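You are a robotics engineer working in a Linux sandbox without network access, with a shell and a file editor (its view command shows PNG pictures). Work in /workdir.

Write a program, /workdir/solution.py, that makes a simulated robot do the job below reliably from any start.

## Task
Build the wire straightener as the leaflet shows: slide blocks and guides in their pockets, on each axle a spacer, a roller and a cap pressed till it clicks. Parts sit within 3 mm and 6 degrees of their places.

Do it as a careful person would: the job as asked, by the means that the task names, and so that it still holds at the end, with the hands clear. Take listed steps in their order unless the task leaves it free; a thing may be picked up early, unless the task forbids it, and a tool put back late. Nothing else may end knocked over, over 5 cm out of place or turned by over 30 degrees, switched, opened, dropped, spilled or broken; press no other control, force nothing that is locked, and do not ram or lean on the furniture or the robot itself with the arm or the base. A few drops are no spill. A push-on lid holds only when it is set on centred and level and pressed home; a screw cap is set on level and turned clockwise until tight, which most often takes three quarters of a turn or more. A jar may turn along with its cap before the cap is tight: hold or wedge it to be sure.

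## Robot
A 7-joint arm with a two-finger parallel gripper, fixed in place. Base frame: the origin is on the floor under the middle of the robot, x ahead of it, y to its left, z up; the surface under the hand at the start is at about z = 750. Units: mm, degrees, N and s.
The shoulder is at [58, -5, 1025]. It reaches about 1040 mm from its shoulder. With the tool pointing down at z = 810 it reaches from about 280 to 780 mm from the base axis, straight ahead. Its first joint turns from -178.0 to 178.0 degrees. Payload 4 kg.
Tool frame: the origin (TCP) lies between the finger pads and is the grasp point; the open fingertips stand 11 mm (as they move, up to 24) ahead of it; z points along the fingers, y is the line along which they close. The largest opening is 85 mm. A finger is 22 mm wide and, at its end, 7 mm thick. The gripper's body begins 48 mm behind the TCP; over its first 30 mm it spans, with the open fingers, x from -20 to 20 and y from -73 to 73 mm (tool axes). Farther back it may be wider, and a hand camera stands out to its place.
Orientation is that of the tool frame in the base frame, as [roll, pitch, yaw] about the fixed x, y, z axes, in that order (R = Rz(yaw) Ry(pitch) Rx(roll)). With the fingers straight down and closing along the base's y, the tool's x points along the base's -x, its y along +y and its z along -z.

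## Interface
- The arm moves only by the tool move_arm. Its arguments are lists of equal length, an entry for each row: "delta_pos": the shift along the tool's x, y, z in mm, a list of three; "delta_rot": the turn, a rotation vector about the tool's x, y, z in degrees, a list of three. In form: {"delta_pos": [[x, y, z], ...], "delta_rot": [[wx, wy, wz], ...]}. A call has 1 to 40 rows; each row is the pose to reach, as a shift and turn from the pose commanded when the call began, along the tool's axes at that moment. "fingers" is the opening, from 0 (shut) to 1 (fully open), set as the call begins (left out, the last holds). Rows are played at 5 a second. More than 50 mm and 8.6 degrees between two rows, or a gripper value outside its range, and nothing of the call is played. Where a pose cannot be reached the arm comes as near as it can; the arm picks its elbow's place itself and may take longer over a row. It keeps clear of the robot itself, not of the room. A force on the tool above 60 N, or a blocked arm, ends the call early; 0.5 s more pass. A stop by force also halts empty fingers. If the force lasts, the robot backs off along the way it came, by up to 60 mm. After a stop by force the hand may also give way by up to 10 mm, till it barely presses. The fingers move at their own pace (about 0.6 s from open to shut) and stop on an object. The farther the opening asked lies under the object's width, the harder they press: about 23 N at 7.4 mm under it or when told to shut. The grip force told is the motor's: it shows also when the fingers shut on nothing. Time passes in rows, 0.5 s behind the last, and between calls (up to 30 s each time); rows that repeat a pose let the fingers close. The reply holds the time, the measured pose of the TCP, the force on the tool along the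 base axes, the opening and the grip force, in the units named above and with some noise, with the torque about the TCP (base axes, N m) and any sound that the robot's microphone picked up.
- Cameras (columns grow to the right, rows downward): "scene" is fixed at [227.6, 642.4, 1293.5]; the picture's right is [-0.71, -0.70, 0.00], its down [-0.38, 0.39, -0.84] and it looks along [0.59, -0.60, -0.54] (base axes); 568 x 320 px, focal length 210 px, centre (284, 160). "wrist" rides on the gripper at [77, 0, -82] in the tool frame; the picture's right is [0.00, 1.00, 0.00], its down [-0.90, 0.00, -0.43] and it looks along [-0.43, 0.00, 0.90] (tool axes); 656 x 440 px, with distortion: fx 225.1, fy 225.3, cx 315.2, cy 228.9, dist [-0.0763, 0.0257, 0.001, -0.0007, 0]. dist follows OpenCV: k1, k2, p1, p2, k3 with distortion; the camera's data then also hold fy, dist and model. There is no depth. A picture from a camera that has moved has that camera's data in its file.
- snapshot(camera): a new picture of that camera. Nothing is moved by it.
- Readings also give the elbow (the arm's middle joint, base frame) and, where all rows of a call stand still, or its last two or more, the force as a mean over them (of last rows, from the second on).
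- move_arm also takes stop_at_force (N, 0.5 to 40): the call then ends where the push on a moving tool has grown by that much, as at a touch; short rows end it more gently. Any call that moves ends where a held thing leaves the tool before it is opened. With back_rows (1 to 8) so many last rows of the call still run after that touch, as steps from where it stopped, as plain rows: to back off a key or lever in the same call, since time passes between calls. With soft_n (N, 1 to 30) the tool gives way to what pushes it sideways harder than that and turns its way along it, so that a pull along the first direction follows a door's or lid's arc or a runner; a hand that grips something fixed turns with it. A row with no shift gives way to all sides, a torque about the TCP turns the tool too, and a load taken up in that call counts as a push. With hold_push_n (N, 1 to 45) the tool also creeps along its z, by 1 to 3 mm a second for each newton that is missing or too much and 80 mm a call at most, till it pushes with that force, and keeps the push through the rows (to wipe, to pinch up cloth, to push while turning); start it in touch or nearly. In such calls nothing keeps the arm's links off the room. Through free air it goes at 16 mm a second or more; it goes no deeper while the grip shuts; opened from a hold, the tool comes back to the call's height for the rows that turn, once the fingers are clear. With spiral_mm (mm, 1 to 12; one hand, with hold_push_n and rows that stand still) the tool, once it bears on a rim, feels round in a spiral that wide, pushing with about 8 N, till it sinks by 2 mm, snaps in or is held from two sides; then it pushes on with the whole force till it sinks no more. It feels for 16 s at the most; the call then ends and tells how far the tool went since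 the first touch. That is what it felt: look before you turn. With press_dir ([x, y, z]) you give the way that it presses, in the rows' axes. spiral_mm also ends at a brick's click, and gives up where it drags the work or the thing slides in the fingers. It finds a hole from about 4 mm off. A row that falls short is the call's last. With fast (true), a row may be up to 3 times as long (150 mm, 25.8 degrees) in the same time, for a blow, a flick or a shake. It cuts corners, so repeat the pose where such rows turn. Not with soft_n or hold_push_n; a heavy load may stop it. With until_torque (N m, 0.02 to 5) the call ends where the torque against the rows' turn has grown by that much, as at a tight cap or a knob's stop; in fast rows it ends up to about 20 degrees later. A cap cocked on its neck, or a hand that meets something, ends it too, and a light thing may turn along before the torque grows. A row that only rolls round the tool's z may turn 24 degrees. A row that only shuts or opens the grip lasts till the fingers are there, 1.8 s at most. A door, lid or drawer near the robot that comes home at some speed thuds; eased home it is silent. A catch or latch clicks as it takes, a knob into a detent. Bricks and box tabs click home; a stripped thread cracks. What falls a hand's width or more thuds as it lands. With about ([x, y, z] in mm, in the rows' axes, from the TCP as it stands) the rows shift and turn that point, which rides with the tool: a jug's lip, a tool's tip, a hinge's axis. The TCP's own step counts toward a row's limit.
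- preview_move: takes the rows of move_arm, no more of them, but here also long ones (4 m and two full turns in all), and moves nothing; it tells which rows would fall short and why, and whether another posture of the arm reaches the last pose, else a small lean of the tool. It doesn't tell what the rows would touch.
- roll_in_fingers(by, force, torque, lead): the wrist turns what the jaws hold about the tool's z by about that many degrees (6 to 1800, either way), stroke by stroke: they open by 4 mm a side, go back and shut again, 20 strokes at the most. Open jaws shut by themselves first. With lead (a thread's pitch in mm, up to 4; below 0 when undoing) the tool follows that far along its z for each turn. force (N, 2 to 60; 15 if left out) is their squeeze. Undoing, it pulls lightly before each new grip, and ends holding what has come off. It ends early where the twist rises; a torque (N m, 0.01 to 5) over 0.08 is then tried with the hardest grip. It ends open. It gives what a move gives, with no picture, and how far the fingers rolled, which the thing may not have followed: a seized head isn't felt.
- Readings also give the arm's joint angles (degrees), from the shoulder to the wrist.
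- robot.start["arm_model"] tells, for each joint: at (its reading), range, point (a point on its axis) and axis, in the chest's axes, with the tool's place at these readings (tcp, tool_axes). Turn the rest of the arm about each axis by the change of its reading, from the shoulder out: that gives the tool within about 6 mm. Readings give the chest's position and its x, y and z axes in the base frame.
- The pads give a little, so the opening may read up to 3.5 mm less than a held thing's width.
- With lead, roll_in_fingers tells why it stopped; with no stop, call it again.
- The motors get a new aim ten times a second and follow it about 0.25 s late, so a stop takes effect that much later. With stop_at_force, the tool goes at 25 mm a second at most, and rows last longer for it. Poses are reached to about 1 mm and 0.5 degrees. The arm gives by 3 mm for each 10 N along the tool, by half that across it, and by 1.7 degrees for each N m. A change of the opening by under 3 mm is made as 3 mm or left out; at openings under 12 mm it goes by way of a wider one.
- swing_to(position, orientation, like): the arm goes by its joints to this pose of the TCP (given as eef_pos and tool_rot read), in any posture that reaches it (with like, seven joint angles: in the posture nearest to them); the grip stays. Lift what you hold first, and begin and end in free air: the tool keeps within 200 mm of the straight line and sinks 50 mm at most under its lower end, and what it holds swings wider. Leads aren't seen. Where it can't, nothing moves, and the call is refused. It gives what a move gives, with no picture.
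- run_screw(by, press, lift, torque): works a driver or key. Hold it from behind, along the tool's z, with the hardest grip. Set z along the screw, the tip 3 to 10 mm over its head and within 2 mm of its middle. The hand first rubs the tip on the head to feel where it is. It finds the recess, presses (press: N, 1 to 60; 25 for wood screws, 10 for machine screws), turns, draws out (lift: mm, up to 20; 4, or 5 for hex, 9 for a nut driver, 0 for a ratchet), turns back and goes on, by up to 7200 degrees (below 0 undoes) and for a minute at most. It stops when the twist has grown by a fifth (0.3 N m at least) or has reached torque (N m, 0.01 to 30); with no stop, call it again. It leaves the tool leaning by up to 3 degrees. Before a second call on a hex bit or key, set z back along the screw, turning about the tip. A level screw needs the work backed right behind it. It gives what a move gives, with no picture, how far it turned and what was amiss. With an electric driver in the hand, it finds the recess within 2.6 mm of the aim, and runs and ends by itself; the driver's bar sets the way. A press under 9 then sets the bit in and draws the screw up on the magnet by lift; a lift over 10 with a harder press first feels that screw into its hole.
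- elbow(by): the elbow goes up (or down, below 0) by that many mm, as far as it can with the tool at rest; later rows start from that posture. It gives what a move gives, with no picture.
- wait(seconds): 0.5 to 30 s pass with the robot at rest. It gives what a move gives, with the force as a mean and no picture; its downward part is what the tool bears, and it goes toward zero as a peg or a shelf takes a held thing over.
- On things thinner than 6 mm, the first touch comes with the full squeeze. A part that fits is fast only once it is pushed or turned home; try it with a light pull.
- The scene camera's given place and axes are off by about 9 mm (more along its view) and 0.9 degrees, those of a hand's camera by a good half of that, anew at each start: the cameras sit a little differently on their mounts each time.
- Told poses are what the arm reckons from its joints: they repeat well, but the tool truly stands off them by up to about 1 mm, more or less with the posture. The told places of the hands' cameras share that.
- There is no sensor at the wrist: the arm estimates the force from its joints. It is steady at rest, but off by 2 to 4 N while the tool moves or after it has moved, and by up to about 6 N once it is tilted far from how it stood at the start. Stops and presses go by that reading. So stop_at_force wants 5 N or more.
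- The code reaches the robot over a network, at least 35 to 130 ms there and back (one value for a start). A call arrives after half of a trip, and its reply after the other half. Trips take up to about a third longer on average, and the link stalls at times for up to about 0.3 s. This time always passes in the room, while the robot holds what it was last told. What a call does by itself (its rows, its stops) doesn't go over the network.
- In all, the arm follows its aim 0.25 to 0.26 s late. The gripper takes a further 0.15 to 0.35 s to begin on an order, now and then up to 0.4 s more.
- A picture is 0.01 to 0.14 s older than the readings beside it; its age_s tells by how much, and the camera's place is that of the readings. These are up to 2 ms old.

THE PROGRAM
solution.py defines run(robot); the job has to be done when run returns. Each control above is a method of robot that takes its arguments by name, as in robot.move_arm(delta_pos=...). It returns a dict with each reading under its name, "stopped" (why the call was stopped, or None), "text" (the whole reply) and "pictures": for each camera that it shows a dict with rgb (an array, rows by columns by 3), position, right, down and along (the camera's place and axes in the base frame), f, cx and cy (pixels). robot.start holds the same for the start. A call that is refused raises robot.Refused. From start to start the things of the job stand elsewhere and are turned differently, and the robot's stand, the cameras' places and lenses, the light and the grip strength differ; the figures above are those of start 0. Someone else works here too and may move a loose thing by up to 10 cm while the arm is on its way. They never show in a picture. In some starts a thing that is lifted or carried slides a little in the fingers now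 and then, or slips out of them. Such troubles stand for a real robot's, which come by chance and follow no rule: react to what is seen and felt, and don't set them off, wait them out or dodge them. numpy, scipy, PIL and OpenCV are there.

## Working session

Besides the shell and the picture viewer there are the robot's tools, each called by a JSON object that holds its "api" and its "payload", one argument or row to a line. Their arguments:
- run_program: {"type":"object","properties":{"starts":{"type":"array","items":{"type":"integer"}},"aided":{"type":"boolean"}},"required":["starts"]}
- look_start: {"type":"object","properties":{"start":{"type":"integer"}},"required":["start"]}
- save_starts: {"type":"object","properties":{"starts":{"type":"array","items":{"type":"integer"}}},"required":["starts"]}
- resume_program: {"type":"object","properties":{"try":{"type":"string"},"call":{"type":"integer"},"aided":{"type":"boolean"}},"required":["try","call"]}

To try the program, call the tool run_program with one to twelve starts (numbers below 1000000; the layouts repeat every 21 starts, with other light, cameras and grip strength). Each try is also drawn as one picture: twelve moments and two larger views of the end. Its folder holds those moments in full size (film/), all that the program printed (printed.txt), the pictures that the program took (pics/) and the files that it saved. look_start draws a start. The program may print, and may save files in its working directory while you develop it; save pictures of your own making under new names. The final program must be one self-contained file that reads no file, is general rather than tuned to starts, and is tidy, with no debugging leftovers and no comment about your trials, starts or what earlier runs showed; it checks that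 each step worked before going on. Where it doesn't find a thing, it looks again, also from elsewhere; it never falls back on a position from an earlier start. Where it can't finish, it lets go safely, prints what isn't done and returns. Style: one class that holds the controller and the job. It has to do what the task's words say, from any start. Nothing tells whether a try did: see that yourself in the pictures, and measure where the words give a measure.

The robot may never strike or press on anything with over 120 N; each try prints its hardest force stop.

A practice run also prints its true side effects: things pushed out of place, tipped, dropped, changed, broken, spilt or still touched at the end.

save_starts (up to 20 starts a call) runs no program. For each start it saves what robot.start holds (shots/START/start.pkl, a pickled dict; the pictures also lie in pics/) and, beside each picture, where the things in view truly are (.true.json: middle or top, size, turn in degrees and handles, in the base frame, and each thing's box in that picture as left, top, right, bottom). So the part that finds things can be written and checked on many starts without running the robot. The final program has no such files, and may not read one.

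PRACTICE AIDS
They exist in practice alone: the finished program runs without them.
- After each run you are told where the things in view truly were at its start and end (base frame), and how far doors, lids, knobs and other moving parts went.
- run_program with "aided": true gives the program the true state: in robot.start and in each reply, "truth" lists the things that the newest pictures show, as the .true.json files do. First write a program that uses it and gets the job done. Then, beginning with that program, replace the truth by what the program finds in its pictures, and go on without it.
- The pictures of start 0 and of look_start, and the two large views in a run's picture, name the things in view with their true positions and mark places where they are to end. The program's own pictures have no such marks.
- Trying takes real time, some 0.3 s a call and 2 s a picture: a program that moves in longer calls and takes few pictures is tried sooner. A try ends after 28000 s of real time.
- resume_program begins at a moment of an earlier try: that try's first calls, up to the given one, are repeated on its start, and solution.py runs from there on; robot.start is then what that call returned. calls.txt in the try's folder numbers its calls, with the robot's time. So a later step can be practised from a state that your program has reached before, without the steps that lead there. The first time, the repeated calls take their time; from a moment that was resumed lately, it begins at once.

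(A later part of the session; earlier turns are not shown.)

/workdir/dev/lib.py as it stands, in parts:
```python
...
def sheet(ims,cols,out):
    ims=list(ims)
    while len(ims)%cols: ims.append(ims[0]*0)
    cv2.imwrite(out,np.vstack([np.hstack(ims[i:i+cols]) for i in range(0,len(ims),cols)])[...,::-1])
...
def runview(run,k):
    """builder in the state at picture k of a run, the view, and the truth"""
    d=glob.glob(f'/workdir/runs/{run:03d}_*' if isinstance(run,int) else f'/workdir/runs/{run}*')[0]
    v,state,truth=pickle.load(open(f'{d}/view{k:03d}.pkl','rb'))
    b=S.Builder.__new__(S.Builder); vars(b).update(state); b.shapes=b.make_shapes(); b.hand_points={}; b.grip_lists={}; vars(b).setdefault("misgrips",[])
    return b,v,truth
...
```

```bash
cd /workdir; cat src/0_head.py src/1_init.py src/3_camera.py
```

```text
"""Builds the wire straightener: slide blocks, spacers, rollers, caps and guides, in the leaflet's order.

The hand camera is first calibrated on the markings of the kit board. The board, the bed and the parts are then found
by fitting their shapes to its pictures. Parts that are tipped over or hard to reach are stood up on a free spot first.
Poses are 4 x 4 matrices in the base frame; units are mm, degrees and N.
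"""
from itertools import product, takewhile
from types import SimpleNamespace

import cv2
import numpy as np
from scipy.optimize import least_squares
from scipy.spatial import ConvexHull
from scipy.spatial.transform import Rotation

X, Y, Z = np.eye(3)
inv, norm = np.linalg.inv, np.linalg.norm

MOST_MISSES, MOST_TRIES, MOST_PRESSES, MOST_SETBACKS = 5, 12, 2, 45  # in a grip, for a slot, for a cap, in all

# The arm and the hand.
UPPER_ARM, FOREARM, HAND = 420.8, 314.4, 309.5
SHOULDER_OFFSET, ELBOW_OFFSET = 11.8, 12.8
JOINT_LOW = np.array([-165, -118, -165, 18, -100, 8, -165])
JOINT_HIGH = np.array([165, 118, 165, 138, 100, 110, 165])
EASY_POSTURE = np.array([15, 55, 0, 60, 0, 50, 0])
SWIVELS = np.array([0, -15, 15, -30, 30, -45, 45])
FULL_OPENING = 85.0
PAD_HALF_WIDTH = 11
LIFT = 45  # how far over a grip the hand arrives and leaves
CLEAR_HEIGHT = 150  # of the tool over the table, clear of the kit
FINGER_REACH = ([0, 17, 34, 51, 68, 85], [23.9, 24.1, 23.1, 20.6, 16.6, 10.7])  # opening, tips ahead of the TCP

# The kit. A part's origin is the middle of its body and its z is its axis; the bed's origin is under its middle.
BOARD_SIZE = (350, 660, 12)
BED_SIZE = (90, 260, 14)
AXLE_RADIUS, AXLE_TOP, BOSS_TOP, POCKET_RIM = 4, 63, 32, 22
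FIXED_AXLES = [(14, 66), (14, 0), (14, -66)]
BLOCK_POCKETS = [(-14, 33), (-14, -33)]
GUIDE_POCKETS = [(0, 112), (0, -112)]
CARTON_SIZE = (220, 240, 110)
SURVEY_ROW = (-350, -180, 0, 170, 320)  # where the camera looks, along the board
FREE_BEHIND = 35  # behind the board, up to the shelf and the leaflet
WOOD = np.array([0.405, 0.333, 0.262])  # the board's shares of red, green and blue in white light
RING_RADII = (6.8, 10.2)  # the dark seal in a roller's face
EYELET_HEIGHT = 11.5  # above a guide's middle
# seat: height in the bed; entry: depth of its way in; rights: a tilt from which it still settles upright
KINDS = {
    "block": SimpleNamespace(size=(32, 26, 18), round=False, bevel=0.5, colour="blue", seat=23, entry=8, rights=20),
    "spacer": SimpleNamespace(size=(18, 18, 10), round=True, bevel=0.8, colour="yellow", seat=37, entry=31, rights=30),
    "roller": SimpleNamespace(size=(32, 32, 12), round=True, bevel=0.5, colour="dark", seat=48, entry=21, rights=35),
    "cap": SimpleNamespace(size=(16, 16, 13), round=True, bevel=1.0, colour="red", seat=60.5, entry=9, rights=24),
    "guide": SimpleNamespace(size=(22, 16, 45), round=False, bevel=0.5, colour="yellow", seat=36.5, entry=8, rights=0),
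}


def shift(at):
    """The pose (or poses) of a plain translation."""
    at = np.asarray(at, float)
    pose = np.tile(np.eye(4), at.shape[:-1] + (1, 1))
    pose[..., :3, 3] = at
    return pose


def turn(axis, degrees=1.0):
    """The pose (or poses) of a plain rotation."""
    vector = np.asarray(degrees, float)[..., None] * axis
    pose = shift(0 * vector)
    pose[..., :3, :3] = Rotation.from_rotvec(vector.reshape(-1, 3), degrees=True).as_matrix().reshape(
        vector.shape + (3,))
    return pose


def carry(pose, points):
    """Points given in a pose's own axes, in the axes that the pose is given in."""
    return points @ np.swapaxes(pose[..., :3, :3], -1, -2) + pose[..., None, :3, 3]


def unit(vectors):
    return vectors / np.maximum(norm(vectors, axis=-1, keepdims=True), 1e-9)


def angle(a, b):
    return np.degrees(np.arccos(np.clip(np.sum(unit(a) * unit(b), -1), -1, 1)))


def grid(*axes):
    """Every combination of the values, a row each."""
    return np.stack(np.meshgrid(*axes, indexing="ij"), -1).reshape(-1, len(axes)).astype(float)


def circle(radius, z, count=24):
    turns = np.arange(count) * 2 * np.pi / count
    return np.c_[radius * np.cos(turns), radius * np.sin(turns), np.full(count, z)]


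def ramp(values, zero, one):
    return np.clip((values - zero) / (one - zero), 0, 1)


def leeway(axis, along, across):
    """The weights that let a vector stray this far along an axis and across it."""
    share = np.outer(unit(axis), unit(axis))
    return share / along ** 2 + (np.eye(3) - share) / across ** 2


def solid(pose, size, cylinder=False):
    return SimpleNamespace(pose=pose, half=np.asarray(size, float) / 2, cylinder=cylinder)


def span(pose, x, y, z):
    """The box that fills these ranges of a pose's axes."""
    return solid(pose @ shift(np.mean([x, y, z], 1)), np.ptp([x, y, z], axis=1))


# How far a fitted shape may shift (mm) and turn (degrees) from its first guess.
RESTING = leeway(Z, 0.5, 20), leeway(Z, 40, 0.3)
NEARBY = leeway(Z, 0.5, 3), leeway(Z, 3, 0.3)
LEANING = leeway(Z, 0.4, 20), leeway(Z, 40, 40)
FREE = leeway(Z, 20, 20), leeway(Z, 40, 40)
# Where a part is aimed, from its slot as seen, after each further miss.
AIM_OFFSETS = np.vstack([0 * Z, 0 * Z, circle(1.4, 0, 6)[[0, 3, 1, 4, 2, 5]], 0 * Z, circle(2.8, 0, 8)])


class Builder:
    """The controller and the job."""

    def __init__(self, robot):
        self.robot = robot
        self.clicked = False
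        self.lag = 0.0  # how far the tool is kept above the pose that the arm aims for
        self.off_centre = 0.0  # where the fingers meet, along the tool's y
        self.note(robot.start)
        points = robot.start["arm_model"]["point"]
        self.shoulder = np.add(robot.start["chest position"], [points[0][0], points[0][1], points[1][2]])
        self.mount = np.eye(4)  # the camera's true pose in its told one
        self.lens = (inv(self.tool) @ self.make_view(robot.start["pictures"]["wrist"]).told)[:3, 3]
        self.white = np.ones(3)  # the gains that take out the camera's colour cast
        self.shapes = self.make_shapes()
        self.hand_points, self.grip_lists = {}, {}
        self.random = np.random.default_rng(0)
        self.table = 750.0
        self.board = self.bed = self.held = None
        self.oriented = False  # whether the camera's place, the board and the bed are known
        self.focus = self.target = None  # the place where a part is being fetched, and the slot that is being filled
        self.stage = "block"  # the kind of part that is being fitted
        self.furniture, self.loose = [], []
        self.troubles = []  # the places where fetching a part went wrong
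        self.misgrips = []  # the places and tool poses of picks that didn't work
        axles = FIXED_AXLES + BLOCK_POCKETS
        self.slots = [SimpleNamespace(kind=kind, at=np.array(at, float), filled=False, tries=0, misses=0, presses=0)
                      for kind, places in zip(KINDS, (BLOCK_POCKETS, axles, axles, axles, GUIDE_POCKETS))
                      for at in places]

    # ---------------------------------------------------------------- the hand camera

    def make_view(self, picture):
        told = shift(picture["position"])
        told[:3, :3] = np.transpose([picture["right"], picture["down"], picture["along"]])
        return SimpleNamespace(
            rgb=cv2.GaussianBlur(picture["rgb"], (0, 0), 0.6), maps={}, told=told, tool=self.tool, opening=self.opening,
            focal=np.array([picture["f"], picture.get("fy", picture["f"])]),
            centre=np.array([picture["cx"], picture["cy"]]), dist=np.array(picture.get("dist", np.zeros(5)), float))

    def look(self):
        return self.make_view(self.robot.snapshot(camera="wrist")["pictures"]["wrist"])

    def look_at(self, target, way, distance, unlike=(), spin=180):
        """Takes a picture of a point from as near the wished way as can be, but not from where others were taken.

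        `spin` is the wished side of the camera: 0 toward the robot, 180 away from it.
        """
        wishes = grid(np.arange(-80, 81, 40), np.arange(-30, 61, 10), np.arange(0, 360, 20), [1, 1.25, 1.6])
        tools = self.facing(self.bearing(target) + wishes[:, 0], wishes[:, 1]) @ turn(Z, wishes[:, 2])
        ways = tools[:, :3, :3] @ unit(0.33 * X - Z)
        eyes = target + ways * distance * wishes[:, 3:]
        tools[:, :3, 3] = eyes - tools[:, :3, :3] @ self.lens
        joints, costs = self.best_postures(tools, self.joints)
        costs += angle(ways, way) / 12 + abs((wishes[:, 2] - spin + 180) % 360 - 180) / 120 + 5 * (wishes[:, 3] - 1)
        for view in unlike:
            costs += np.maximum(28 - angle(ways, self.camera(view)[:3, 3] - target), 0) / 3
        costs += 5 * self.blocked(np.tile(target, (len(eyes), 1)), eyes, self.fixtures())
        order = np.argsort(costs)[:np.isfinite(costs).sum()]
        solids, tries = self.obstacles(), 0
        for i in order:
            if self.hand_gaps(tools[i:i + 1], self.opening, solids)[0] > 15:
                if self.travel(tools[i], joints[i]):
                    return self.look()
                tries += 1
                if tries == 8:
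                    break
        raise RuntimeError("there is no place to look from")

    def bearing(self, point):
        """The direction of a point from the shoulder."""
        return np.degrees(np.arctan2(point[1] - self.shoulder[1], point[0] - self.shoulder[0]))

    def camera(self, view):
        return view.told @ self.mount

    def project(self, view, points):
        camera = self.camera(view)
        local = (camera[:3, :3].T @ (points - camera[:3, 3]).reshape(-1, 3).T).astype(np.float32)
        x, y = np.clip(local[:2] / np.maximum(local[2], 1e-3), -2.5, 2.5)
        k1, k2, p1, p2, k3 = view.dist.tolist()
        r2 = x * x + y * y
        scale = 1 + r2 * (k1 + r2 * (k2 + r2 * k3))
        bent = [x * scale + 2 * p1 * x * y + p2 * (r2 + 2 * x * x), y * scale + p1 * (r2 + 2 * y * y) + 2 * p2 * x * y]
        return (np.transpose(bent) * view.focal + view.centre).reshape(np.shape(points)[:-1] + (2,))

    @staticmethod
    def sights(view, pixels):
        """The directions of pixels in the camera's own axes."""
        matrix = np.array([[view.focal[0], 0, view.centre[0]], [0, view.focal[1], view.centre[1]], Z])
        flat = cv2.undistortPoints(np.asarray(pixels, float).reshape(-1, 1, 2), matrix, view.dist).reshape(-1, 2)
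        return np.c_[flat, np.ones(len(flat))]

    def layer(self, view, name):
        """The picture itself, or how well each pixel fits a class (0 to 255)."""
        if not view.maps:
            red, green, blue = cv2.split(view.rgb * self.white.astype(np.float32))
            warm, lime = (red - green) / (red + green + blue + 15), (green - blue) / (red + green + blue + 15)
            light = view.rgb.max(-1)
            around = cv2.morphologyEx(light, cv2.MORPH_CLOSE, cv2.getStructuringElement(cv2.MORPH_ELLIPSE, (15, 15)))
            classes = dict(red=ramp(warm - 1.2 * np.maximum(lime, 0), 0.05, 0.2),
                           blue=ramp(-lime - 0.7 * warm, 0.02, 0.07),
                           yellow=ramp(lime - 0.5 * abs(warm), 0.065, 0.125),
                           grey=ramp(np.hypot(warm - 0.02, lime), 0.07, 0.03),
                           brown=ramp(warm, 0, 0.045) * ramp(lime, 0.01, 0.04),
                           dark=ramp(light / (around + 5.0), 0.88, 0.45))
            wood = np.percentile(light, 70)
            classes["steel"] = classes["grey"] * ramp(around / wood, 0.45, 0.6)
            classes["mirror"] = np.dstack([classes["steel"], ramp(warm, -0.025, 0.005)])  # steel, or anything not green
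            classes["iron"] = np.maximum(classes["grey"], ramp(light / wood, 0.6, 0.4) * (warm > 0))
            hand = np.zeros_like(light)
            for box in self.fingers_in(view):
                pixels = self.project(view, carry(box.pose, grid(*[(-1, 0, 1)] * 3) * box.half))
                cv2.fillConvexPoly(hand, cv2.convexHull(pixels.round().astype(np.int32)), 1)
            classes["clear"] = cv2.dilate(hand, np.ones((13, 13), np.uint8)) == 0
            view.maps = {key: (255 * image).astype(np.uint8) for key, image in classes.items()}
        return view.rgb if name == "rgb" else view.maps[name]

    def read(self, view, name, pixels):
        """A layer's values (0 to 1) at these pixels; 0 outside the picture."""
        count = pixels.size // 2
        rows = np.zeros((count // 64 + 1, 64, 2), np.float32)
        rows.reshape(-1, 2)[:count] = pixels.reshape(-1, 2)
        values = cv2.remap(self.layer(view, name), rows, None, cv2.INTER_LINEAR) / np.float32(255)
        return values.reshape(-1, *values.shape[2:])[:count].reshape(pixels.shape[:-1] + values.shape[2:])

    def sample(self, view, name, points):
        return self.read(view, name, self.project(view, points))

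    @staticmethod
    def blocked(points, eyes, solids):
        """Which points have a solid (taken as a box) between them and the eye."""
        if not solids:
            return np.zeros(len(points), bool)
        poses, halves = np.array([body.pose for body in solids]), np.array([body.half for body in solids])[..., None]
        axes = np.swapaxes(poses[:, :3, :3], 1, 2)
        start = axes @ points.T - axes @ poses[:, :3, 3:]
        way = axes @ (eyes - points).T + 1e-9
        middle, spread = -start / way, halves / abs(way)
        enter, leave = (middle - spread).max(1), (middle + spread).min(1)
        return ((enter < leave) & (leave > 0.01) & (enter < 1)).any(0)

    def fingers_in(self, view):
        """The parts of the hand that show in a view."""
        return [solid(view.tool @ box.pose, 2 * box.half) for box in self.hand_solids(view.opening)[:9]]

    @staticmethod
    def plane(pose, xs, ys):
        """A 2-d array of points in a pose's xy plane."""
        return carry(pose, grid(xs, ys, [0])).reshape(len(xs), len(ys), 3)

    def calibrate(self, views, height_known):
        """Finds the camera's true place on its mount from markings on the board that show in several views.

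        The board's height, if it isn't known, comes out of this too, but only to a few mm.
        """
        pitch, patch = 0.8, 13
        for search in (26, 5):
            top, border = self.table + BOARD_SIZE[2], patch + search
            self.board[2, 3] = top - BOARD_SIZE[2] / 2
            points = self.plane(self.board @ shift(BOARD_SIZE[2] / 2 * Z),
                                *(np.arange(8 - size / 2, size / 2 - 8, pitch) for size in BOARD_SIZE[:2]))
            maps = []
            for view in views:
                pixels = self.project(view, points)
                flat, brown, clear = (self.read(view, name, pixels) for name in ("rgb", "brown", "clear"))
                coloured = np.max([self.read(view, name, pixels) for name in ("red", "yellow")], 0)
                wood = ((cv2.blur(brown, (9, 9)) > 0.6) & (coloured < 0.5) & (clear > 0.99)
                        & (angle(self.camera(view)[:3, 3] - points, Z) < 55))
                bare = cv2.erode(wood.astype(np.uint8), np.ones((2 * patch + 3,) * 2), borderValue=0)
                maps.append((np.pad(flat.mean(-1), border), bare))
            pairs = []
            for i, (grey, bare) in enumerate(maps):
                inner = cv2.GaussianBlur(grey, (0, 0), 1.5)[border:-border, border:-border]
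                marks = cv2.goodFeaturesToTrack(inner, 50, 0.05, 12, mask=bare, blockSize=15)
                for (col, row), j in product([] if marks is None else marks[:, 0].astype(int), range(len(views))):
                    if j == i or not maps[j][1][row, col]:
                        continue
                    size = 2 * patch + 1
                    scores = cv2.matchTemplate(maps[j][0][row:, col:][:size + 2 * search, :size + 2 * search],
                                               grey[row + search:, col + search:][:size, :size], cv2.TM_CCOEFF_NORMED)
                    _, best, _, (c, r) = cv2.minMaxLoc(scores)
                    if best > 0.7 and 0 < min(c, r) and max(c, r) < 2 * search:
                        moved = [r + self.peak(*scores[r - 1:r + 2, c]), c + self.peak(*scores[r, c - 1:c + 2])]
                        other = points[row, col] + self.board[:3, :2] @ (np.array(moved) - search) * pitch
                        pairs.append([(views[k].told, self.sights(views[k], self.project(views[k], at))[0])
                                      for k, at in ((i, points[row, col]), (j, other))])
            if len(pairs) < 100:
                return False
            told, sights = (np.array([[end[k] for end in pair] for pair in pairs]) for k in (0, 1))

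            def mismatch(guess):
                cameras = told @ shift(guess[:3]) @ turn(guess[3:6])
                ways = np.einsum("npij,npj->npi", cameras[..., :3, :3], sights)
                drops = top + guess[6:].sum() - cameras[..., 2:3, 3]
                hits = cameras[..., :2, 3] + ways[..., :2] * drops / ways[..., 2:]
                return (hits[:, 0] - hits[:, 1]).ravel()

            found = least_squares(mismatch, np.zeros(6 if height_known else 7), loss="soft_l1", f_scale=0.2)
            self.mount = shift(found.x[:3]) @ turn(found.x[3:6])
            self.table += found.x[6:].sum()
        self.board[2, 3] = self.table + BOARD_SIZE[2] / 2
        self.lens = (inv(views[0].tool) @ self.camera(views[0]))[:3, 3]
        return np.median(abs(found.fun)) < 0.9

    @staticmethod
    def peak(before, at, after):
        """Where the parabola through three neighbouring values peaks, from the middle one."""
        return np.clip((after - before) / np.maximum(2 * (2 * at - before - after), 1e-9), -0.5, 0.5)
```

```bash
cd /workdir; cat src/4_shapes.py src/5_find.py
```

```text
    # ---------------------------------------------------------------- fitting shapes to pictures

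    @staticmethod
    def outline(vertices, colour, pitch):
        """Points on the edges of a convex body; each is (place, direction, the two faces' normals, outward)."""
        hull, rows = ConvexHull(vertices), []
        for i, neighbours in enumerate(hull.neighbors):
            for j in neighbours[neighbours > i]:
                one, other = hull.equations[[i, j], :3]
                a, b = vertices[np.intersect1d(hull.simplices[i], hull.simplices[j])]
                count = round(norm(b - a) / pitch + 0.4) if one @ other < 0.9999 else 0
                rows += [(a + (k + 0.5) / count * (b - a), unit(b - a), one, other, one + other) for k in range(count)]
        return colour, np.array(rows)

    def make_shapes(self):
        """The corners and the outlines (by colour class) of the things that are looked for."""
        def body(size, is_round, bevel):
            half = np.array(size) / 2
            if is_round:
                return np.vstack([circle(radius, side * z) for side in (-1, 1)
                                  for radius, z in ((half[0], half[2] - bevel), (half[0] - bevel, half[2]))])
            return np.vstack([grid(*[(-1, 1)] * 3) * (half - bevel * (1 - axis)) for axis in (X, Y, Z)])

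        shapes = {}
        for kind, spec in KINDS.items():
            vertices = body(spec.size, spec.round, spec.bevel)
            colour = "mirror" if kind == "roller" else spec.colour
            shapes[kind] = SimpleNamespace(vertices=vertices, outlines=[self.outline(vertices, colour, 2.5)])
        rows = [(point, np.cross(Z, unit(point * [1, 1, 0])), side * Z, 0 * Z, outward * point * [1, 1, 0])
                for side in (-1, 1) for radius, outward in zip(RING_RADII, (-1, 1))
                for point in circle(radius, side * KINDS["roller"].size[2] / 2)]
        shapes["roller"].outlines.append(("dark", np.array(rows)))
        for name, size in (("board", BOARD_SIZE), ("carton", CARTON_SIZE)):
            shapes[name] = SimpleNamespace(outlines=[self.outline(body(size, False, 0.3), "brown", 12)])
        # The bed's rim counts only where it is seen from inside, as elsewhere its shadow shows beside it.
        half, rows = np.array(BED_SIZE) / 2 - 0.25, []
        for (out, along), side in product(((X, Y), (Y, X)), (-1, 1)):
            middle = side * out * half + (BED_SIZE[2] - 0.25) * Z
            rows += [(middle + place * along, along, -side * out, 0 * Z, side * out)
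                     for place in np.arange(3 - half @ along, half @ along - 2, 3)]
        shapes["bed"] = SimpleNamespace(outlines=[("iron", np.array(rows))])
        return shapes

    def edges(self, view, name, pose, reach, hiders):
        """Looks for a shape's outline up to `reach` pixels from where a pose puts it.

        Gives the outline's visible points, the directions across it, how far off the edge was found, how clear it is,
        and the size of a pixel there.
        """
        eye, found = self.camera(view)[:3, 3], []
        steps = np.arange(-2 * round(reach) - 4, 2 * round(reach) + 5) / 2
        for colour, rows in self.shapes[name].outlines:
            rows = rows @ pose[:3, :3].T
            at = rows[:, 0] + pose[:3, 3]
            sight = unit(eye - at)
            one, other = np.einsum("nki,ni->kn", rows[:, 2:4], sight)
            marking = ~rows[:, 3].any(1)
            shown = np.where(marking, one > 0.3, (one > 0) != (other > 0)) & (abs(np.sum(rows[:, 1] * sight, 1)) < 0.9)
            shown[shown] = ~self.blocked(at[shown], eye, hiders)
            rows, at, across = rows[shown], at[shown], unit(np.cross(rows[shown, 1], sight[shown]))
            across *= np.sign(np.sum(across * rows[:, 4], 1))[:, None]
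            here = self.project(view, at)
            way = self.project(view, at + across) - here
            pixels = here[:, None] + steps[:, None] * unit(way)[:, None]
            inside = ((pixels > 1) & (pixels < np.array(view.rgb.shape[1::-1]) - 2)).all((1, 2))
            rgb, member = self.read(view, "rgb", pixels), np.atleast_3d(self.read(view, colour, pixels))
            slope = norm(rgb[:, 4:-2] - rgb[:, 2:-4], axis=-1)
            inner, outer = member[:, :-6], member[:, 6:]
            drop = np.max(np.sqrt(inner) * (1 - outer) * (inner > outer + 0.1), -1)
            response = slope * (drop + 0.02) * np.exp(-0.5 * (steps[3:-3] / reach) ** 2)
            each, best = np.arange(len(at)), response[:, 1:-1].argmax(1) + 1
            off = steps[best + 3] + self.peak(*(slope[each, best + k] for k in (-1, 0, 1))) / 2
            pixel = 1 / (norm(way, axis=1) + 1e-6)
            clear = ramp(drop[each, best], 0, 0.35) * ramp(slope[each, best], 0.005, 0.02)
            found.append([values[inside] for values in (at, across, off * pixel, clear, pixel)])
        return [np.concatenate(values) for values in zip(*found)]

    def fit(self, name, start, views, hiders, freedom, reaches=(7, 6, 4, 3, 2, 2)):
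        """Fits a shape's outline to the views; gives its pose and the share of the outline that doesn't match.

        Each of several views may be off a little by itself, as the arm's readings are.
        """
        prior = np.eye(6 + 3 * len(views)) / (0.6 if len(views) > 1 else 0.01) ** 2
        prior[:3, :3], prior[3:6, 3:6] = freedom[0], freedom[1] * np.degrees(1) ** 2
        hiders = [hiders + self.fingers_in(view) for view in views]
        state, pose = np.zeros(len(prior)), start
        for reach in reaches:
            rows, data = [], []
            for k, view in enumerate(views):
                own = slice(6 + 3 * k, 9 + 3 * k)
                at, across, *found = self.edges(view, name, shift(state[own]) @ pose, reach, hiders[k])
                rows.append(np.zeros((len(at), len(prior))))
                rows[-1][:, :6] = np.c_[across, np.cross(at - pose[:3, 3], across)]
                rows[-1][:, own] = across
                data.append(found)
            rows, (off, clear, pixel) = np.vstack(rows), np.hstack(data)
            if clear.sum() < 6:
                return start, 1.0
            change = 0 * state
            for scale in (reach, reach / 2, reach / 4):
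                weights = clear / pixel ** 2 / (1 + ((off - rows @ change) / (pixel * scale)) ** 2) ** 2
                change = np.linalg.solve(rows.T * weights @ rows + prior, rows.T @ (weights * off) - prior @ state)
            state += change
            pose = shift(state[:3] + start[:3, 3]) @ turn(np.degrees(state[3:6])) @ shift(-start[:3, 3]) @ start
        return pose, 1 - np.mean(clear * np.exp(-0.5 * ((off - rows @ change) / (0.5 * pixel + 0.2)) ** 2))

    def fit_large(self, name, start, views, hiders):
        """Fits a large thing whose place is known only roughly, from first guesses ever farther out."""
        fits = []
        for by in sorted(grid(*[np.arange(-70, 71, 35)] * 2, [0]), key=norm):
            fits.append(self.fit(name, start @ shift(by), views, hiders, RESTING, (22, 16, 10, 5, 3, 2, 2)))
            if fits[-1][1] < 0.18:
                break
        return min(fits, key=lambda found: found[1])

    def mark_shows(self, kind, pose, view, hiders):
        """How well a view shows a block's axle, a cap's hole or a guide's eyelet where a pose puts it."""
        size, eye = KINDS[kind].size, self.camera(view)[:3, 3]
        if kind == "block":
            at = carry(pose, np.outer(size[2] / 2 + np.arange(5, 28, 3), Z))
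            aside = 1.8 * AXLE_RADIUS * unit(np.cross(pose[:3, 2], eye - at))
            middle, *sides = (self.sample(view, "rgb", at + k * aside) for k in (0, -1, 1))
            contrast = np.min([norm(middle - side, axis=1) / (norm(middle + side, axis=1) + 0.1) for side in sides], 0)
            shows = ramp(contrast, 0.02, 0.08) * (1 - self.sample(view, "blue", at))
            shows *= ramp(abs(unit(eye - at) @ pose[:3, 2]), 0.9, 0.6)
        else:
            if kind == "guide":
                normals, rings = np.repeat([Y, -Y], 6, 0), np.tile(circle(3.5, 0, 6)[:, [0, 2, 1]], (2, 1))
                at = carry(pose, normals * size[1] / 2 + EYELET_HEIGHT * Z + rings)
                shows = 2 * (0.45 - self.sample(view, "yellow", at))
            else:
                normals, at = -Z, carry(pose, circle(1.5, -size[2] / 2, 6))
                rim = self.sample(view, "rgb", carry(pose, circle(5.8, -size[2] / 2, 12))).max(-1)
                shows = 2 * ramp(self.sample(view, "rgb", at).max(-1) / (np.median(rim) + 0.01), 0.9, 0.7) - 1
            shows *= ramp(np.sum(normals @ pose[:3, :3].T * unit(eye - at), 1), 0.2, 0.6)
        return np.mean(shows * ~self.blocked(at, eye, hiders) * (self.sample(view, "clear", at) > 0.99))

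    def turn_right_way(self, part, views, hiders):
        """Tells a part's two ends apart, and notes whether the views showed enough for that."""
        poses = part.pose, part.pose @ turn(Y, 180)
        evidence = np.sign(part.pose[2, 2] + 1e-9)
        if part.kind in ("cap", "guide") or (part.kind == "block" and abs(part.pose[2, 2]) < 0.6):
            evidence = 0.1 * part.pose[2, 2] + sum(side * self.mark_shows(part.kind, pose, view, hiders)
                                                   for view, (pose, side) in product(views, zip(poses, (1, -1))))
        part.pose, part.sure = poses[int(evidence < 0)], abs(evidence) > 0.25
        part.marked = part.pose[:3, :3] @ {"guide": Y, "block": X}.get(part.kind, -Z)

    # ---------------------------------------------------------------- finding things

    def ground(self, points):
        """The height of what is fixed or fitted under these points."""
        heights = np.full(points.shape[:-1], self.table)
        for body in self.slabs() + self.bed_fittings() + self.fitted_bodies():
            local = abs((points[..., :2] - body.pose[:2, 3]) @ body.pose[:2, :2])
            over = norm(local, axis=-1) < body.half[0] if body.cylinder else (local < body.half[:2]).all(-1)
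            heights[over] = np.maximum(heights[over], body.pose[2, 3] + body.half[2])
        return heights

    @staticmethod
    def match(image, points, size, yaws):
        """Where a rectangle best covers the image's 1s, with -1s before and beside it: the quality and the pose."""
        pitch = norm(points[0, 1] - points[0, 0])
        half = int((np.hypot(*size[:2]) / 2 + 30) / pitch)
        cells = grid(*[np.arange(-half, half + 1) * pitch] * 2).reshape(2 * half + 1, -1, 2)
        results = []
        for yaw in yaws:
            local = cells @ turn(Z, yaw)[:2, :2]
            out = (abs(local) - np.array(size[:2]) / 2).max(-1)
            inside, around = out < 0, (out > 0) & (out < 30) & (local[..., 0] < size[0] / 2)
            kernel = inside / inside.sum() - around / around.sum()
            _, best, _, (col, row) = cv2.minMaxLoc(cv2.filter2D(image, -1, kernel / 2, borderType=cv2.BORDER_CONSTANT))
            results.append((best, shift(points[row, col]) @ turn(Z, yaw)))
        return max(results, key=lambda result: result[0])

    def find_board(self):
        """Finds the board roughly, from high above, and takes its wood as the measure of colour."""
        points = self.plane(shift((self.table + BOARD_SIZE[2]) * Z), np.arange(250, 1050, 4), np.arange(-600, 900, 4))
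        rgb, self.board, self.bed = np.zeros(points.shape), None, None
        for count, aside in enumerate(self.random.uniform(-30, 30) + np.array([220, 30, -200, 400])):
            view = self.look_at(np.array([580, aside, self.table]), Z - 0.3 * X, 390, spin=0)
            rgb += self.sample(view, "rgb", points) * (self.sample(view, "clear", points) > 0.99)[..., None]
            seen, shares = rgb.any(-1), rgb / (rgb.sum(-1, keepdims=True) + 0.02)
            warm = shares[..., 0] - shares[..., 1]
            wood = (2 * ramp(warm - np.percentile(warm[seen], 10), 0.02, 0.06) - 1) * seen  # as against the green mat
            quality, top = self.match(wood, points, BOARD_SIZE, np.arange(-30, 31, 2))
            if count and quality > 0.76 - 0.1 * count:
                self.board = top @ shift(-BOARD_SIZE[2] / 2 * Z)
                self.white = WOOD / np.median(shares[seen & (self.ground(points) > self.table)], 0)
                return
        raise RuntimeError("the kit board can't be found")

    def find_furniture(self, views):
        """Marks off the shelf and the leaflet behind the board, and the carton beside it (if unseen, on both sides)."""
        floor, back = self.board @ shift(-BOARD_SIZE[2] / 2 * Z), BOARD_SIZE[0] / 2 + FREE_BEHIND
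        self.furniture = [span(floor, (back, 600), (-900, -60), (-20, 700)),
                          span(floor @ shift(back * X) @ turn(Y, 15), (0, 400), (-100, 900), (-100, 700))]
        xs, ys = np.arange(-300, back - 30, 3), np.arange(-600, 601, 3)
        brown = np.ones((len(xs), len(ys)), bool)
        if views:
            brown = self.votes(views, "brown", self.plane(floor, xs, ys), 900)[0] > 0.85
        brown &= abs(ys) > BOARD_SIZE[1] / 2 + 25
        brown = cv2.morphologyEx(brown.astype(np.uint8), cv2.MORPH_OPEN, np.ones((30, 30), np.uint8))
        for col, row, cols, rows, _ in cv2.connectedComponentsWithStats(brown)[2][1:]:
            near = min(ys[col], ys[col + cols - 1], key=abs)
            middle = floor @ shift([xs[row + rows // 2], near + np.sign(near) * CARTON_SIZE[1] / 2, CARTON_SIZE[2] / 2])
            pose, misfit = self.fit_large("carton", middle, views, self.slabs()) if views else (middle, 1.0)
            doubt = 25 + max(CARTON_SIZE[0] - rows * 3, 0)
            self.furniture.append(solid(pose, np.add(CARTON_SIZE, 2)) if misfit < 0.35 else
                                  span(floor, (xs[row] - doubt, xs[row + rows - 1] + doubt), (0.98 * near, 2 * near),
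                                       (0, CARTON_SIZE[2] + 2)))

    def find_bed(self, views):
        """Finds the bed on the board; tells whether it did."""
        self.bed = None
        points = self.plane(self.board @ shift((BOARD_SIZE[2] / 2 + BED_SIZE[2]) * Z),
                            *(np.arange(-size / 2, size / 2, 2) for size in BOARD_SIZE[:2]))
        _, top = self.match(2 * self.votes(views, "iron", points)[0] - 1, points, BED_SIZE, [0])
        top[:3, :3] = self.board[:3, :3]
        self.bed = top @ shift(-BED_SIZE[2] * Z)
        self.bed, misfit = self.fit("bed", self.bed, views, self.bed_fittings(), RESTING)
        return misfit < 0.4

    def survey_views(self, stray=(0.0, 0.0)):
        """Pictures of the whole bench, in three rows."""
        return [self.look_at(target, Z - 0.2 * X + np.append(stray, 0) / 100, 250, spin=spin)
                for x, ys, spin in ((-125, SURVEY_ROW, 0), (-10, SURVEY_ROW[::-1], 180), (120, SURVEY_ROW, 180))
                for target in carry(self.board, grid([x], ys, [0]) + [*stray, 0])]

    def survey(self, views=None):
        """Finds all loose parts anew; in fresh pictures, from somewhat other places, if none are given."""
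        views = views or self.survey_views(self.random.uniform(-35, 35, 2))
        self.loose = []
        self.scan(views, self.board[:3, 3] - 85 * X, (295, 520))

    def orient(self):
        """Finds the camera's place, the board, the bed and the parts: first by sight, then with the height as felt."""
        self.find_board()
        self.find_furniture([])
        views = self.survey_views()
        for height_known in (False, True):
            if height_known:
                self.table = self.feel_board() - BOARD_SIZE[2]
            if not self.calibrate(views, height_known):
                raise RuntimeError("the camera couldn't be calibrated")
            self.board, misfit = self.fit_large("board", self.board, views, [])
            self.find_furniture(views)
            if misfit > 0.35 or not self.find_bed(views):
                raise RuntimeError("the board and the bed can't be made out")
            self.survey(views)
        self.oriented = True

    def feel_board(self):
        """The height of the board's top, from gentle touches on two free spots."""
        self.fingers(0)
        tip, heights = np.interp(0, *FINGER_REACH), []
        for spot in self.free_spots()[:2]:
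            tools = shift(spot + tip * Z) @ self.facing(np.arange(0, 360, 30), 0)
            tool = tools[self.best_postures(tools, self.joints, LIFT)[1].argmin()]
            self.arrive(tool)
            if self.move(shift(12 * Z) @ tool, step=12, stop_at_force=10) and self.push(26, 8):
                heights.append(self.tool[2, 3] - tip)
            self.rise(LIFT, step=12)
        if len(heights) < 2 or np.ptp(heights) > 3:
            raise RuntimeError("the board's height couldn't be felt")
        return np.mean(heights)

    def votes(self, views, colour, points, farthest=440):
        """The mean of a class over the views that show each point, and how many they are."""
        total, count = np.zeros((2,) + points.shape[:-1], np.float32)
        walls, fittings = self.furniture + self.slabs(), self.bed_fittings() + self.fitted_bodies()
        by_bed = self.gaps(points[..., None, :], self.slabs()[1:], 60) < 60
        for view in views:
            pixels, eye = self.project(view, points), self.camera(view)[:3, 3]
            value = self.read(view, colour, pixels)
            seen = (self.read(view, "clear", pixels) > 0.99) & ((points - eye) ** 2 @ np.ones(3) < farthest ** 2)
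            missed = seen & (value < 0.3)
            seen[missed] = ~self.blocked(points[missed], eye, walls)
            missed &= seen & by_bed
            seen[missed] = ~self.blocked(points[missed], eye, fittings)
            total += seen * value
            count += seen
        return total / np.maximum(count, 2), count

    def spots(self, views, colour, middle, half):
        """Places where the views agree on a colour, the likeliest first."""
        pitch = 2.5
        points = self.plane(shift(middle), *(np.arange(-reach, reach, pitch) for reach in half))
        points[..., 2] = self.ground(points) + (11 if colour == "dark" else 6)

        def share(name, blur):
            return cv2.GaussianBlur(self.votes(views, name, points)[0], (0, 0), blur / pitch)

        scores = np.sqrt(share("steel", 7) * share("dark", 7)) * 1.4 if colour == "dark" else share(colour, 3.5)
        tops = (scores > 0.35) & (scores == cv2.dilate(scores, np.ones((9, 9), np.uint8)))
        return points[tops][np.argsort(-scores[tops])]

    @staticmethod
    def probes(kind):
        """Points on a part's hull; points that should show its colour and points that shouldn't; and their weights."""
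        size = np.array(KINDS[kind].size, float)
        if KINDS[kind].round:
            hull = np.vstack([circle(size[0] / 2, z * size[2] / 2, 10) for z in (-1, 0, 1)])
        else:
            hull = np.delete(grid(*[(-1, 0, 1)] * 3), 13, 0) * size / 2
        within, beyond = hull * (1 - 3 / size), hull * (1 + 4 / size)
        if kind == "roller":
            within, beyond = (circle(radius, size[2] / 2, 14) for radius in (np.mean(RING_RADII), 13))
        return hull, np.vstack([within, beyond]), np.repeat([1, -1], len(within)) / len(within)

    def guesses(self, kind, point, views):
        """Rough poses of a part resting near a point, with their scores: the best of each way to stand, lie or lean."""
        spec, pitch = KINDS[kind], 1.5
        size, (hull, probes, weights) = spec.size, self.probes(kind)
        half = int((14 + norm(size) / 2) / pitch) + 4
        cells = self.plane(shift(point), *[np.arange(-half, half + 1) * pitch] * 2)
        floor = self.ground(cells)
        levels = floor.min() + pitch * np.arange(-4, (np.ptp(floor) + norm(size)) / pitch + 5)
        volume = self.votes(views, spec.colour, cells[:, :, None] * [1, 1, 0] + levels[:, None] * Z)[0].ravel()
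        steps = grid(*[np.arange(-8, 9)] * 2)
        steps = steps[(norm(steps, axis=1) < 8.5) & (steps.sum(1) % 2 == 0)]
        origins = ((half + steps) @ [len(floor), 1]).astype(int)
        if spec.round:
            ways = [(0, [0], [0])] + [(90, yaws, [0]) for yaws in np.arange(0, 360, 12).reshape(2, 3, 5).swapaxes(0, 1)]
        else:
            ways = [(0, [0], spins) for spins in np.arange(0, 180, 10).reshape(2, -1)]
            ways += [(90, np.arange(0, 180, 12), [spin]) for spin in (0, 90)]
        ways += [(tilt, np.arange(0, 360, 24), [0] if spec.round else np.arange(0, 180, 30)) for tilt in (28, 48, 70)]
        found = []
        for tilt, yaws, spins in ways:
            turns = (turn(Z, np.ravel(yaws))[:, None] @ turn(Y, tilt) @ turn(Z, spins)).reshape(-1, 4, 4)
            outer, probed = carry(turns, hull)[:, None], carry(turns, probes)[:, None]
            under, beside = (origins[:, None] + np.rint(points[..., :2] / pitch).astype(int) @ [len(floor), 1]
                             for points in (outer, probed))
            heights = (floor.ravel()[under] - outer[..., 2]).max(-1)
            layers = np.rint((heights[..., None] + probed[..., 2] - levels[0]) / pitch).astype(int)
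            scores = volume[beside * len(levels) + layers] @ weights
            i, j = np.unravel_index(scores.argmax(), scores.shape)
            pose = shift([*(point[:2] + pitch * steps[j]), heights[i, j]]) @ turns[i]
            found.append(SimpleNamespace(kind=kind, pose=pose, score=scores[i, j], tilt=tilt, examined=False))
        return found

    def identify(self, colour, point, views, others):
        """The part that best explains a spot of colour, if any does."""
        views = [view for view in views if self.sample(view, "clear", point[None])[0] > 0.99]
        views = sorted(views, key=lambda view: norm(self.camera(view)[:3, 3] - point)
                       + 0.4 * norm(self.project(view, point) - view.centre))[:4]
        hiders = [body for body in self.fixtures() + others if self.gaps(point[None, None], [body], 50)[0] < 50]
        guesses = [guess for kind, spec in KINDS.items() if spec.colour == colour
                   for guess in self.guesses(kind, point, views)]
        best = max(guess.score for guess in guesses)
        if best < 0.15:
            return None
        found = [guess for guess in guesses if guess.score > (0.6 if guess.tilt else 0.4) * best]
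        for part in found:
            leans = part.tilt % 90 > 0
            part.pose, part.misfit = self.fit(part.kind, part.pose, views, hiders, FREE if leans else RESTING)
            if leans:
                gap = self.gaps(carry(part.pose, self.corners(part.kind))[None], hiders, 8)[0]
                lowered = shift(-gap * Z) @ part.pose
                part.pose, misfit = self.fit(part.kind, lowered, views, hiders, LEANING, (4, 3, 2, 2))
                part.misfit = misfit + 0.08
            _, probes, weights = self.probes(part.kind)
            score = self.votes(views, colour, carry(part.pose, probes))[0] @ weights
            part.misfit += 0.5 * ramp(score, 0.2, 0.05)
            part.score = 0.4 * score - part.misfit
        part = max(found, key=lambda part: part.score)
        self.turn_right_way(part, views, hiders)
        part.sure &= all(other.score < part.score - 0.1 for other in found
                         if other.kind != part.kind or abs(other.pose[:3, 2] @ part.pose[:3, 2]) < 0.94)
        return part

    def lacking(self):
        """The kinds of which fewer loose parts are known than are still needed."""
        return [kind for kind in KINDS if sum(part.kind == kind for part in self.loose)
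                < sum(slot.kind == kind and not slot.filled for slot in self.slots)]

    def scan(self, views, middle, half):
        """Brings the list of loose parts up to date within a rectangle around a point."""
        def shown(point):
            within = (abs(point - middle)[:2] < np.subtract(half, 8)).all()
            return within and self.votes(views, "dark", point[None])[1] > 1

        unseen = [part for part in self.loose if not shown(part.pose[:3, 3])]
        self.loose = list(unseen)
        for colour in ("blue", "yellow", "red", "dark"):
            points = self.spots(views, colour, middle, half)
            points = points[self.gaps(points[:, None], self.furniture) > -3]
            on_bed = self.ground(points) > self.table + BOARD_SIZE[2] + 1
            for point, raised in sorted(zip(points, on_bed), key=lambda spot: spot[1]):
                enough = all(KINDS[kind].colour != colour for kind in self.lacking())
                bodies = self.part_bodies()
                if (raised and enough) or self.gaps(point[None, None], bodies)[0] < 3:
                    continue
                part = self.identify(colour, point, views, bodies)
                if (part and part.misfit < (0.5 if raised else 0.68)
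                        and self.gaps(part.pose[None, None, :3, 3], bodies)[0] > 3):
                    self.loose.append(part)

    def examine(self, part):
        """Looks closely at a part till its pose is certain; gives it as now seen, or None if it isn't there."""
        point, kind, views = part.pose[:3, 3], part.kind, []
        for count in range(1, 6):
            side = turn(Z, (0, 0, 180, 90, 270)[count - 1])[:3, :3] @ unit(part.marked * [1, 1, 0] - 0.05 * X)
            views.append(self.look_at(point, Z + 0.8 * (count > 1) * side, 175, views))
            if count == 1:
                continue
            self.scan(views, point, (70, 70))
            for other in self.loose:
                other.examined |= norm(other.pose[:3, 3] - point) < 40
            near = [other for other in self.loose if other.kind == kind and norm(other.pose[:3, 3] - point) < 25]
            if not near:
                if count > 2:
                    return None
                continue
            part = min(near, key=lambda other: norm(other.pose[:3, 3] - point))
            if part.sure and part.misfit < 0.3 + 0.05 * count and (count > 2 or part.pose[2, 2] > 0.99):
                break
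        return part

    def search(self, point):
        """Looks for parts that have moved or fallen around a point."""
        point = np.append(point[:2], self.table + BOARD_SIZE[2])
        views = []
        for way in (Z, Z - 0.5 * Y, Z + 0.5 * Y):
            views.append(self.look_at(point, way, 260, views))
        self.scan(views, point, (150, 170))
```

```bash
cd /workdir; cat dev/lib.py dev/tail.py; ls runs/030_start2165 | head -40; cat dev/t_board2.py
```

```text
import sys, glob, pickle, numpy as np, cv2
from types import SimpleNamespace
def build(extra=''):
    src=''.join(open(f).read() for f in sorted(glob.glob('/workdir/src/[0-9]_*.py')))
    src=src.replace('part = max(found','self.last = found; part = max(found')
    ns={'__name__':'sol'}; exec(compile(src+extra,'/workdir/solution.py','exec'),ns); return SimpleNamespace(**ns),src
S,SRC=build()
RUNS={int(f.split('start')[1].split('/')[0]):f for f in sorted(glob.glob('/workdir/runs/00[78]_start*/data.pkl'))}
def load(n):
    d=pickle.load(open(RUNS[n],'rb'))
    b=S.Builder(SimpleNamespace(start=d['start']))
    V=[]
    for l in d['log']:
        b.tool,b.opening=l['tool'],l['opening']; v=b.make_view(l['pic']); v.tag=l['tag']; v.truth=l['truth']; V.append(v)
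    b.board=d['board'].copy()
    return b,V,d
def loadc(n):
    b,V,d=load(n)
    M=pickle.load(open('/workdir/dev/mounts.pkl','rb'))
    b.mount,b.table,b.white,b.board,b.bed=M[n]; b.furniture=[S.span(b.board,(-135,85),(390,630),(-6,104))]
    b.lens=(np.linalg.inv(V[0].tool)@b.camera(V[0]))[:3,3]
    return b,V,d
def crop(b,v,p,r=40,size=200):
    c=b.project(v,np.array(p,float)); dist=np.linalg.norm(b.camera(v)[:3,3]-p); k=size/(2*r*225/dist)
    M=np.array([[k,0,size/2-k*c[0]],[0,k,size/2-k*c[1]]])
    return cv2.warpAffine(np.clip(v.rgb,0,255).astype(np.uint8),M,(size,size),flags=cv2.INTER_CUBIC),M
def sheet(ims,cols,out):
    ims=list(ims)
    while len(ims)%cols: ims.append(ims[0]*0)
    cv2.imwrite(out,np.vstack([np.hstack(ims[i:i+cols]) for i in range(0,len(ims),cols)])[...,::-1])
def draw(b,v,name,pose,r=40,size=240,hiders=(),at=None):
    im,M=crop(b,v,pose[:3,3] if at is None else at,r,size); im=im.copy()
    a,ac,off,clear,px=b.edges(v,name,pose,2,list(hiders)+b.fingers_in(v))
    for p,q,c in zip(b.project(v,a),b.project(v,a+ac*off[:,None]),clear):
        p=M@np.r_[p,1]; q=M@np.r_[q,1]
        if c>.3: cv2.line(im,tuple(p.round().astype(int)),tuple(q.round().astype(int)),(255,0,255),1)
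        cv2.circle(im,tuple(p.round().astype(int)),1,(0,255,0) if c>.5 else (255,0,0),-1)
    return im
def kind_of(t):
    k=[k for k in S.KINDS if k in t['name']]; return k[0] if k else None
def centre_of(p):
    return p.pose[:3,3]+(p.pose[:3,2]*15.5 if p.kind=='block' else 0)
def err(p,t,off):
    c=np.array(t['centre'])+off
    if p.kind=='block':
        d=min((p.pose[:3,3]+s*15.5*p.pose[:3,2]-c for s in(1,-1)),key=np.linalg.norm)
    else: d=p.pose[:3,3]-c
    tilt=S.angle(p.pose[:3,2],S.Z); tilt=min(tilt,180-tilt); tt=min(t['tilt'],180-t['tilt'])
    dy=0
    if not S.KINDS[p.kind].round and not t['tilt']: dy=(np.degrees(np.arctan2(p.pose[1,1],p.pose[0,1]))-t['yaw']+90)%180-90
    return d,tilt-tt,dy
class Fake:
    """kinematic stand-in: swing_to/move_arm go exactly where asked"""
    class Refused(Exception): pass
    def __init__(s,start): s.start=start; s.log=[]; s.r={k:start[k] for k in ('eef_pos','tool_rot','joint angles','grip_width','wrist_force')}; s.r['stopped']=None
    def swing_to(s,position,orientation,like):
        s.log.append(np.abs(np.array(like)-s.r['joint angles']).max()); s.r.update({'eef_pos':position,'tool_rot':orientation,'joint angles':like}); return s.r
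def runview(run,k):
    """builder in the state at picture k of a run, the view, and the truth"""
    d=glob.glob(f'/workdir/runs/{run:03d}_*' if isinstance(run,int) else f'/workdir/runs/{run}*')[0]
    v,state,truth=pickle.load(open(f'{d}/view{k:03d}.pkl','rb'))
    b=S.Builder.__new__(S.Builder); vars(b).update(state); b.shapes=b.make_shapes(); b.hand_points={}; b.grip_lists={}; vars(b).setdefault("misgrips",[])
    return b,v,truth
np.set_printoptions(suppress=True,precision=2,linewidth=200)


# ---- development wrapper
import time as _time, traceback as _tb, pickle as _pk
np.set_printoptions(suppress=True, precision=1, linewidth=200)
_LOG = open("log.txt", "w", buffering=1)


class _Robot:
    def __init__(self, robot):
        self._r, self.start, self.Refused = robot, robot.start, robot.Refused
        self.calls, self.time, self.truth, self.pics = 0, robot.start.get("time_s", 0), robot.start.get("truth"), 0

    def __getattr__(self, name):
        def call(**kw):
            r = getattr(self._r, name)(**kw)
            self.calls += 1
            self.time = r.get("time_s", self.time)
            if r.get("truth"):
                self.truth = r["truth"]
            if name == "snapshot":
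                self.pics += 1
            elif name != "swing_to" or r["stopped"]:
                o = {k: v for k, v in kw.items() if k not in ("delta_pos", "delta_rot")}
                d = np.array(kw.get("delta_pos", [[0, 0, 0]])[-1])
                _LOG.write(f"        #{self.calls} {name} {d} {o} -> {np.array(r['eef_pos'])} F{np.array(r['wrist_force'])} w{r['grip_width']} {(r['stopped'] or '')[:70]} {r.get('heard') or ''}\n")
            return r
        return call


def _short(v):
    if isinstance(v, np.ndarray):
        if v.shape == (4, 4):
            return f"<{v[:3, 3]} z{(v[:3, 2] * 100).round().astype(int)} yaw{np.degrees(np.arctan2(v[1, 1], v[0, 1])):.0f}>"
        return str(v) if v.size < 8 else "arr"
    if isinstance(v, SimpleNamespace):
        return "view" if hasattr(v, "rgb") else "{" + " ".join(f"{k}={_short(x)}" for k, x in vars(v).items() if k not in ("marked",)) + "}"
    if isinstance(v, (list, tuple)):
        return "[" + ", ".join(_short(x) for x in v) + "]" if len(v) < 4 else f"list{len(v)}"
    return f"{v:.2f}" if isinstance(v, float) else str(v)


class Dev(Builder):
    depth = 0

    def say(self, text):
        _LOG.write(f"{self.robot.time:6.1f} r{_time.time() - _T0:.0f} #{self.robot.calls} p{self.robot.pics} {' ' * self.depth}{text}\n")

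    def look(self):
        view = super().look()
        state = {k: v for k, v in vars(self).items() if k not in ("robot", "shapes", "hand_points", "grip_lists", "last")}
        _pk.dump((view, state, self.robot.truth), open(f"view{self.robot.pics:03d}.pkl", "wb")) if _SAVE else None
        return view

    def fit(self, name, start, views, hiders, freedom, *a, **k):
        pose, misfit = super().fit(name, start, views, hiders, freedom, *a, **k)
        if not getattr(self, "quiet", 0):
            self.say(f"fit {name} n{len(views)} d{pose[:3, 3] - start[:3, 3]} r{Rotation.from_matrix(pose[:3, :3] @ start[:3, :3].T).as_rotvec(degrees=True)} m{misfit:.2f}")
        return pose, misfit

    def see_held(self, view):
        self.quiet, before = 1, self.held.grip
        seen = super().see_held(view)
        self.quiet = 0
        self.say(f"see_held {seen} d{self.held.grip[:3, 3] - before[:3, 3]}")
        return seen

    def scan(self, *a):
        self.quiet = 1
        super().scan(*a)
        self.quiet = 0


def _wrap(name):
    inner = getattr(Dev, name)

    def method(self, *a, **k):
        self.say(f"> {name} {_short(a) if name in _ARGS else ''}")
        self.depth += 1
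        try:
            r = inner(self, *a, **k)
        except RuntimeError as e:
            self.say(f"! {name}: {e}")
            raise
        finally:
            self.depth -= 1
        if r is not None:
            self.say(f"< {name} {_short(r)}")
        if name == "survey":
            self.say(f"table {self.table:.1f} mount {self.mount[:3, 3]}")
        if name in ("survey", "search"):
            for p in self.loose:
                self.say("   " + _short(p))
        return r
    setattr(Dev, name, method)


_SAVE = True
MOST_SETBACKS = 12
_T0 = _time.time()
_ARGS = ("step", "search", "plan_staging", "examine")
for _n in ("orient feel_board survey step examine search plan_fitting plan_staging pick set_down insert recover feel_home inspect "
           "press put_aside note_seated").split():
    if hasattr(Dev, _n):
        _wrap(_n)


def run(robot):
    t = _time.time()
    dev = Dev(_Robot(robot))
    try:
        dev.build()
    except Exception:
        print(_tb.format_exc()[-900:])
    print(f"sim {dev.robot.time:.0f}s calls {dev.robot.calls} pics {dev.robot.pics} real {_time.time() - t:.0f}s")
calls.txt
film
film.png
log.txt
pics
printed.txt
solution.py
view001.pkl
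view002.pkl
view003.pkl
view004.pkl
view005.pkl
view006.pkl
view007.pkl
view008.pkl
view009.pkl
view010.pkl
view011.pkl
view012.pkl
view013.pkl
view014.pkl
view015.pkl
view016.pkl
view017.pkl
view018.pkl
view019.pkl
view020.pkl
view021.pkl
view022.pkl
view023.pkl
view024.pkl
view025.pkl
view026.pkl
view027.pkl
view028.pkl
view029.pkl
view030.pkl
view031.pkl
view032.pkl
view033.pkl
from lib import *
import os
res={}
for d in sorted(glob.glob('/workdir/runs/01[6-9]_*')+glob.glob('/workdir/runs/02[2-4]_*')):
    run=os.path.basename(d)
    b,v,truth=runview(run,2); v1=runview(run,1)[1]
    bt=runview(run,22)[0]; true=bt.bed[:2,3]-[100,0]
    points = b.plane(S.shift(762*S.Z), np.arange(250, 1050, 4), np.arange(-600, 900, 4))
    rgb=np.zeros(points.shape)
    for w in (v1,v):
        w.maps={}
        rgb += b.sample(w, "rgb", points) * (b.sample(w, "clear", points) > 0.99)[..., None]
    seen, shares = rgb.any(-1), rgb / (rgb.sum(-1, keepdims=True) + 0.02)
    warm = shares[..., 0] - shares[..., 1]
    for lo,hi in ((.02,.09),(.02,.06),(.015,.05),(.025,.07)):
        wood = (2 * S.ramp(warm - np.percentile(warm[seen], 10), lo,hi) - 1) * seen
        q,top=b.match(wood, points, S.BOARD_SIZE, np.arange(-6, 7, 2))
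        res.setdefault((lo,hi),[]).append((np.linalg.norm(top[:2,3]-true),q))
for k,r in res.items():
    r=np.array(r); print(k,'err',np.sort(r[:,0])[-6:],'median',np.median(r[:,0]).round(1),'q',np.sort(r[:,1])[:5])
```

```bash
cd /workdir/dev; export OMP_NUM_THREADS=1 OPENBLAS_NUM_THREADS=1; cat > t_2165.py <<'E'
from lib import *
ims=[]
for k in (1,2,4,6,9,11,14,16,17):
    b,v,t=runview('030_start2165',k); ims.append(v.rgb)
sheet(ims,3,'/tmp/a.png')
E
python t_2165.py
```

```text
(no output)
```

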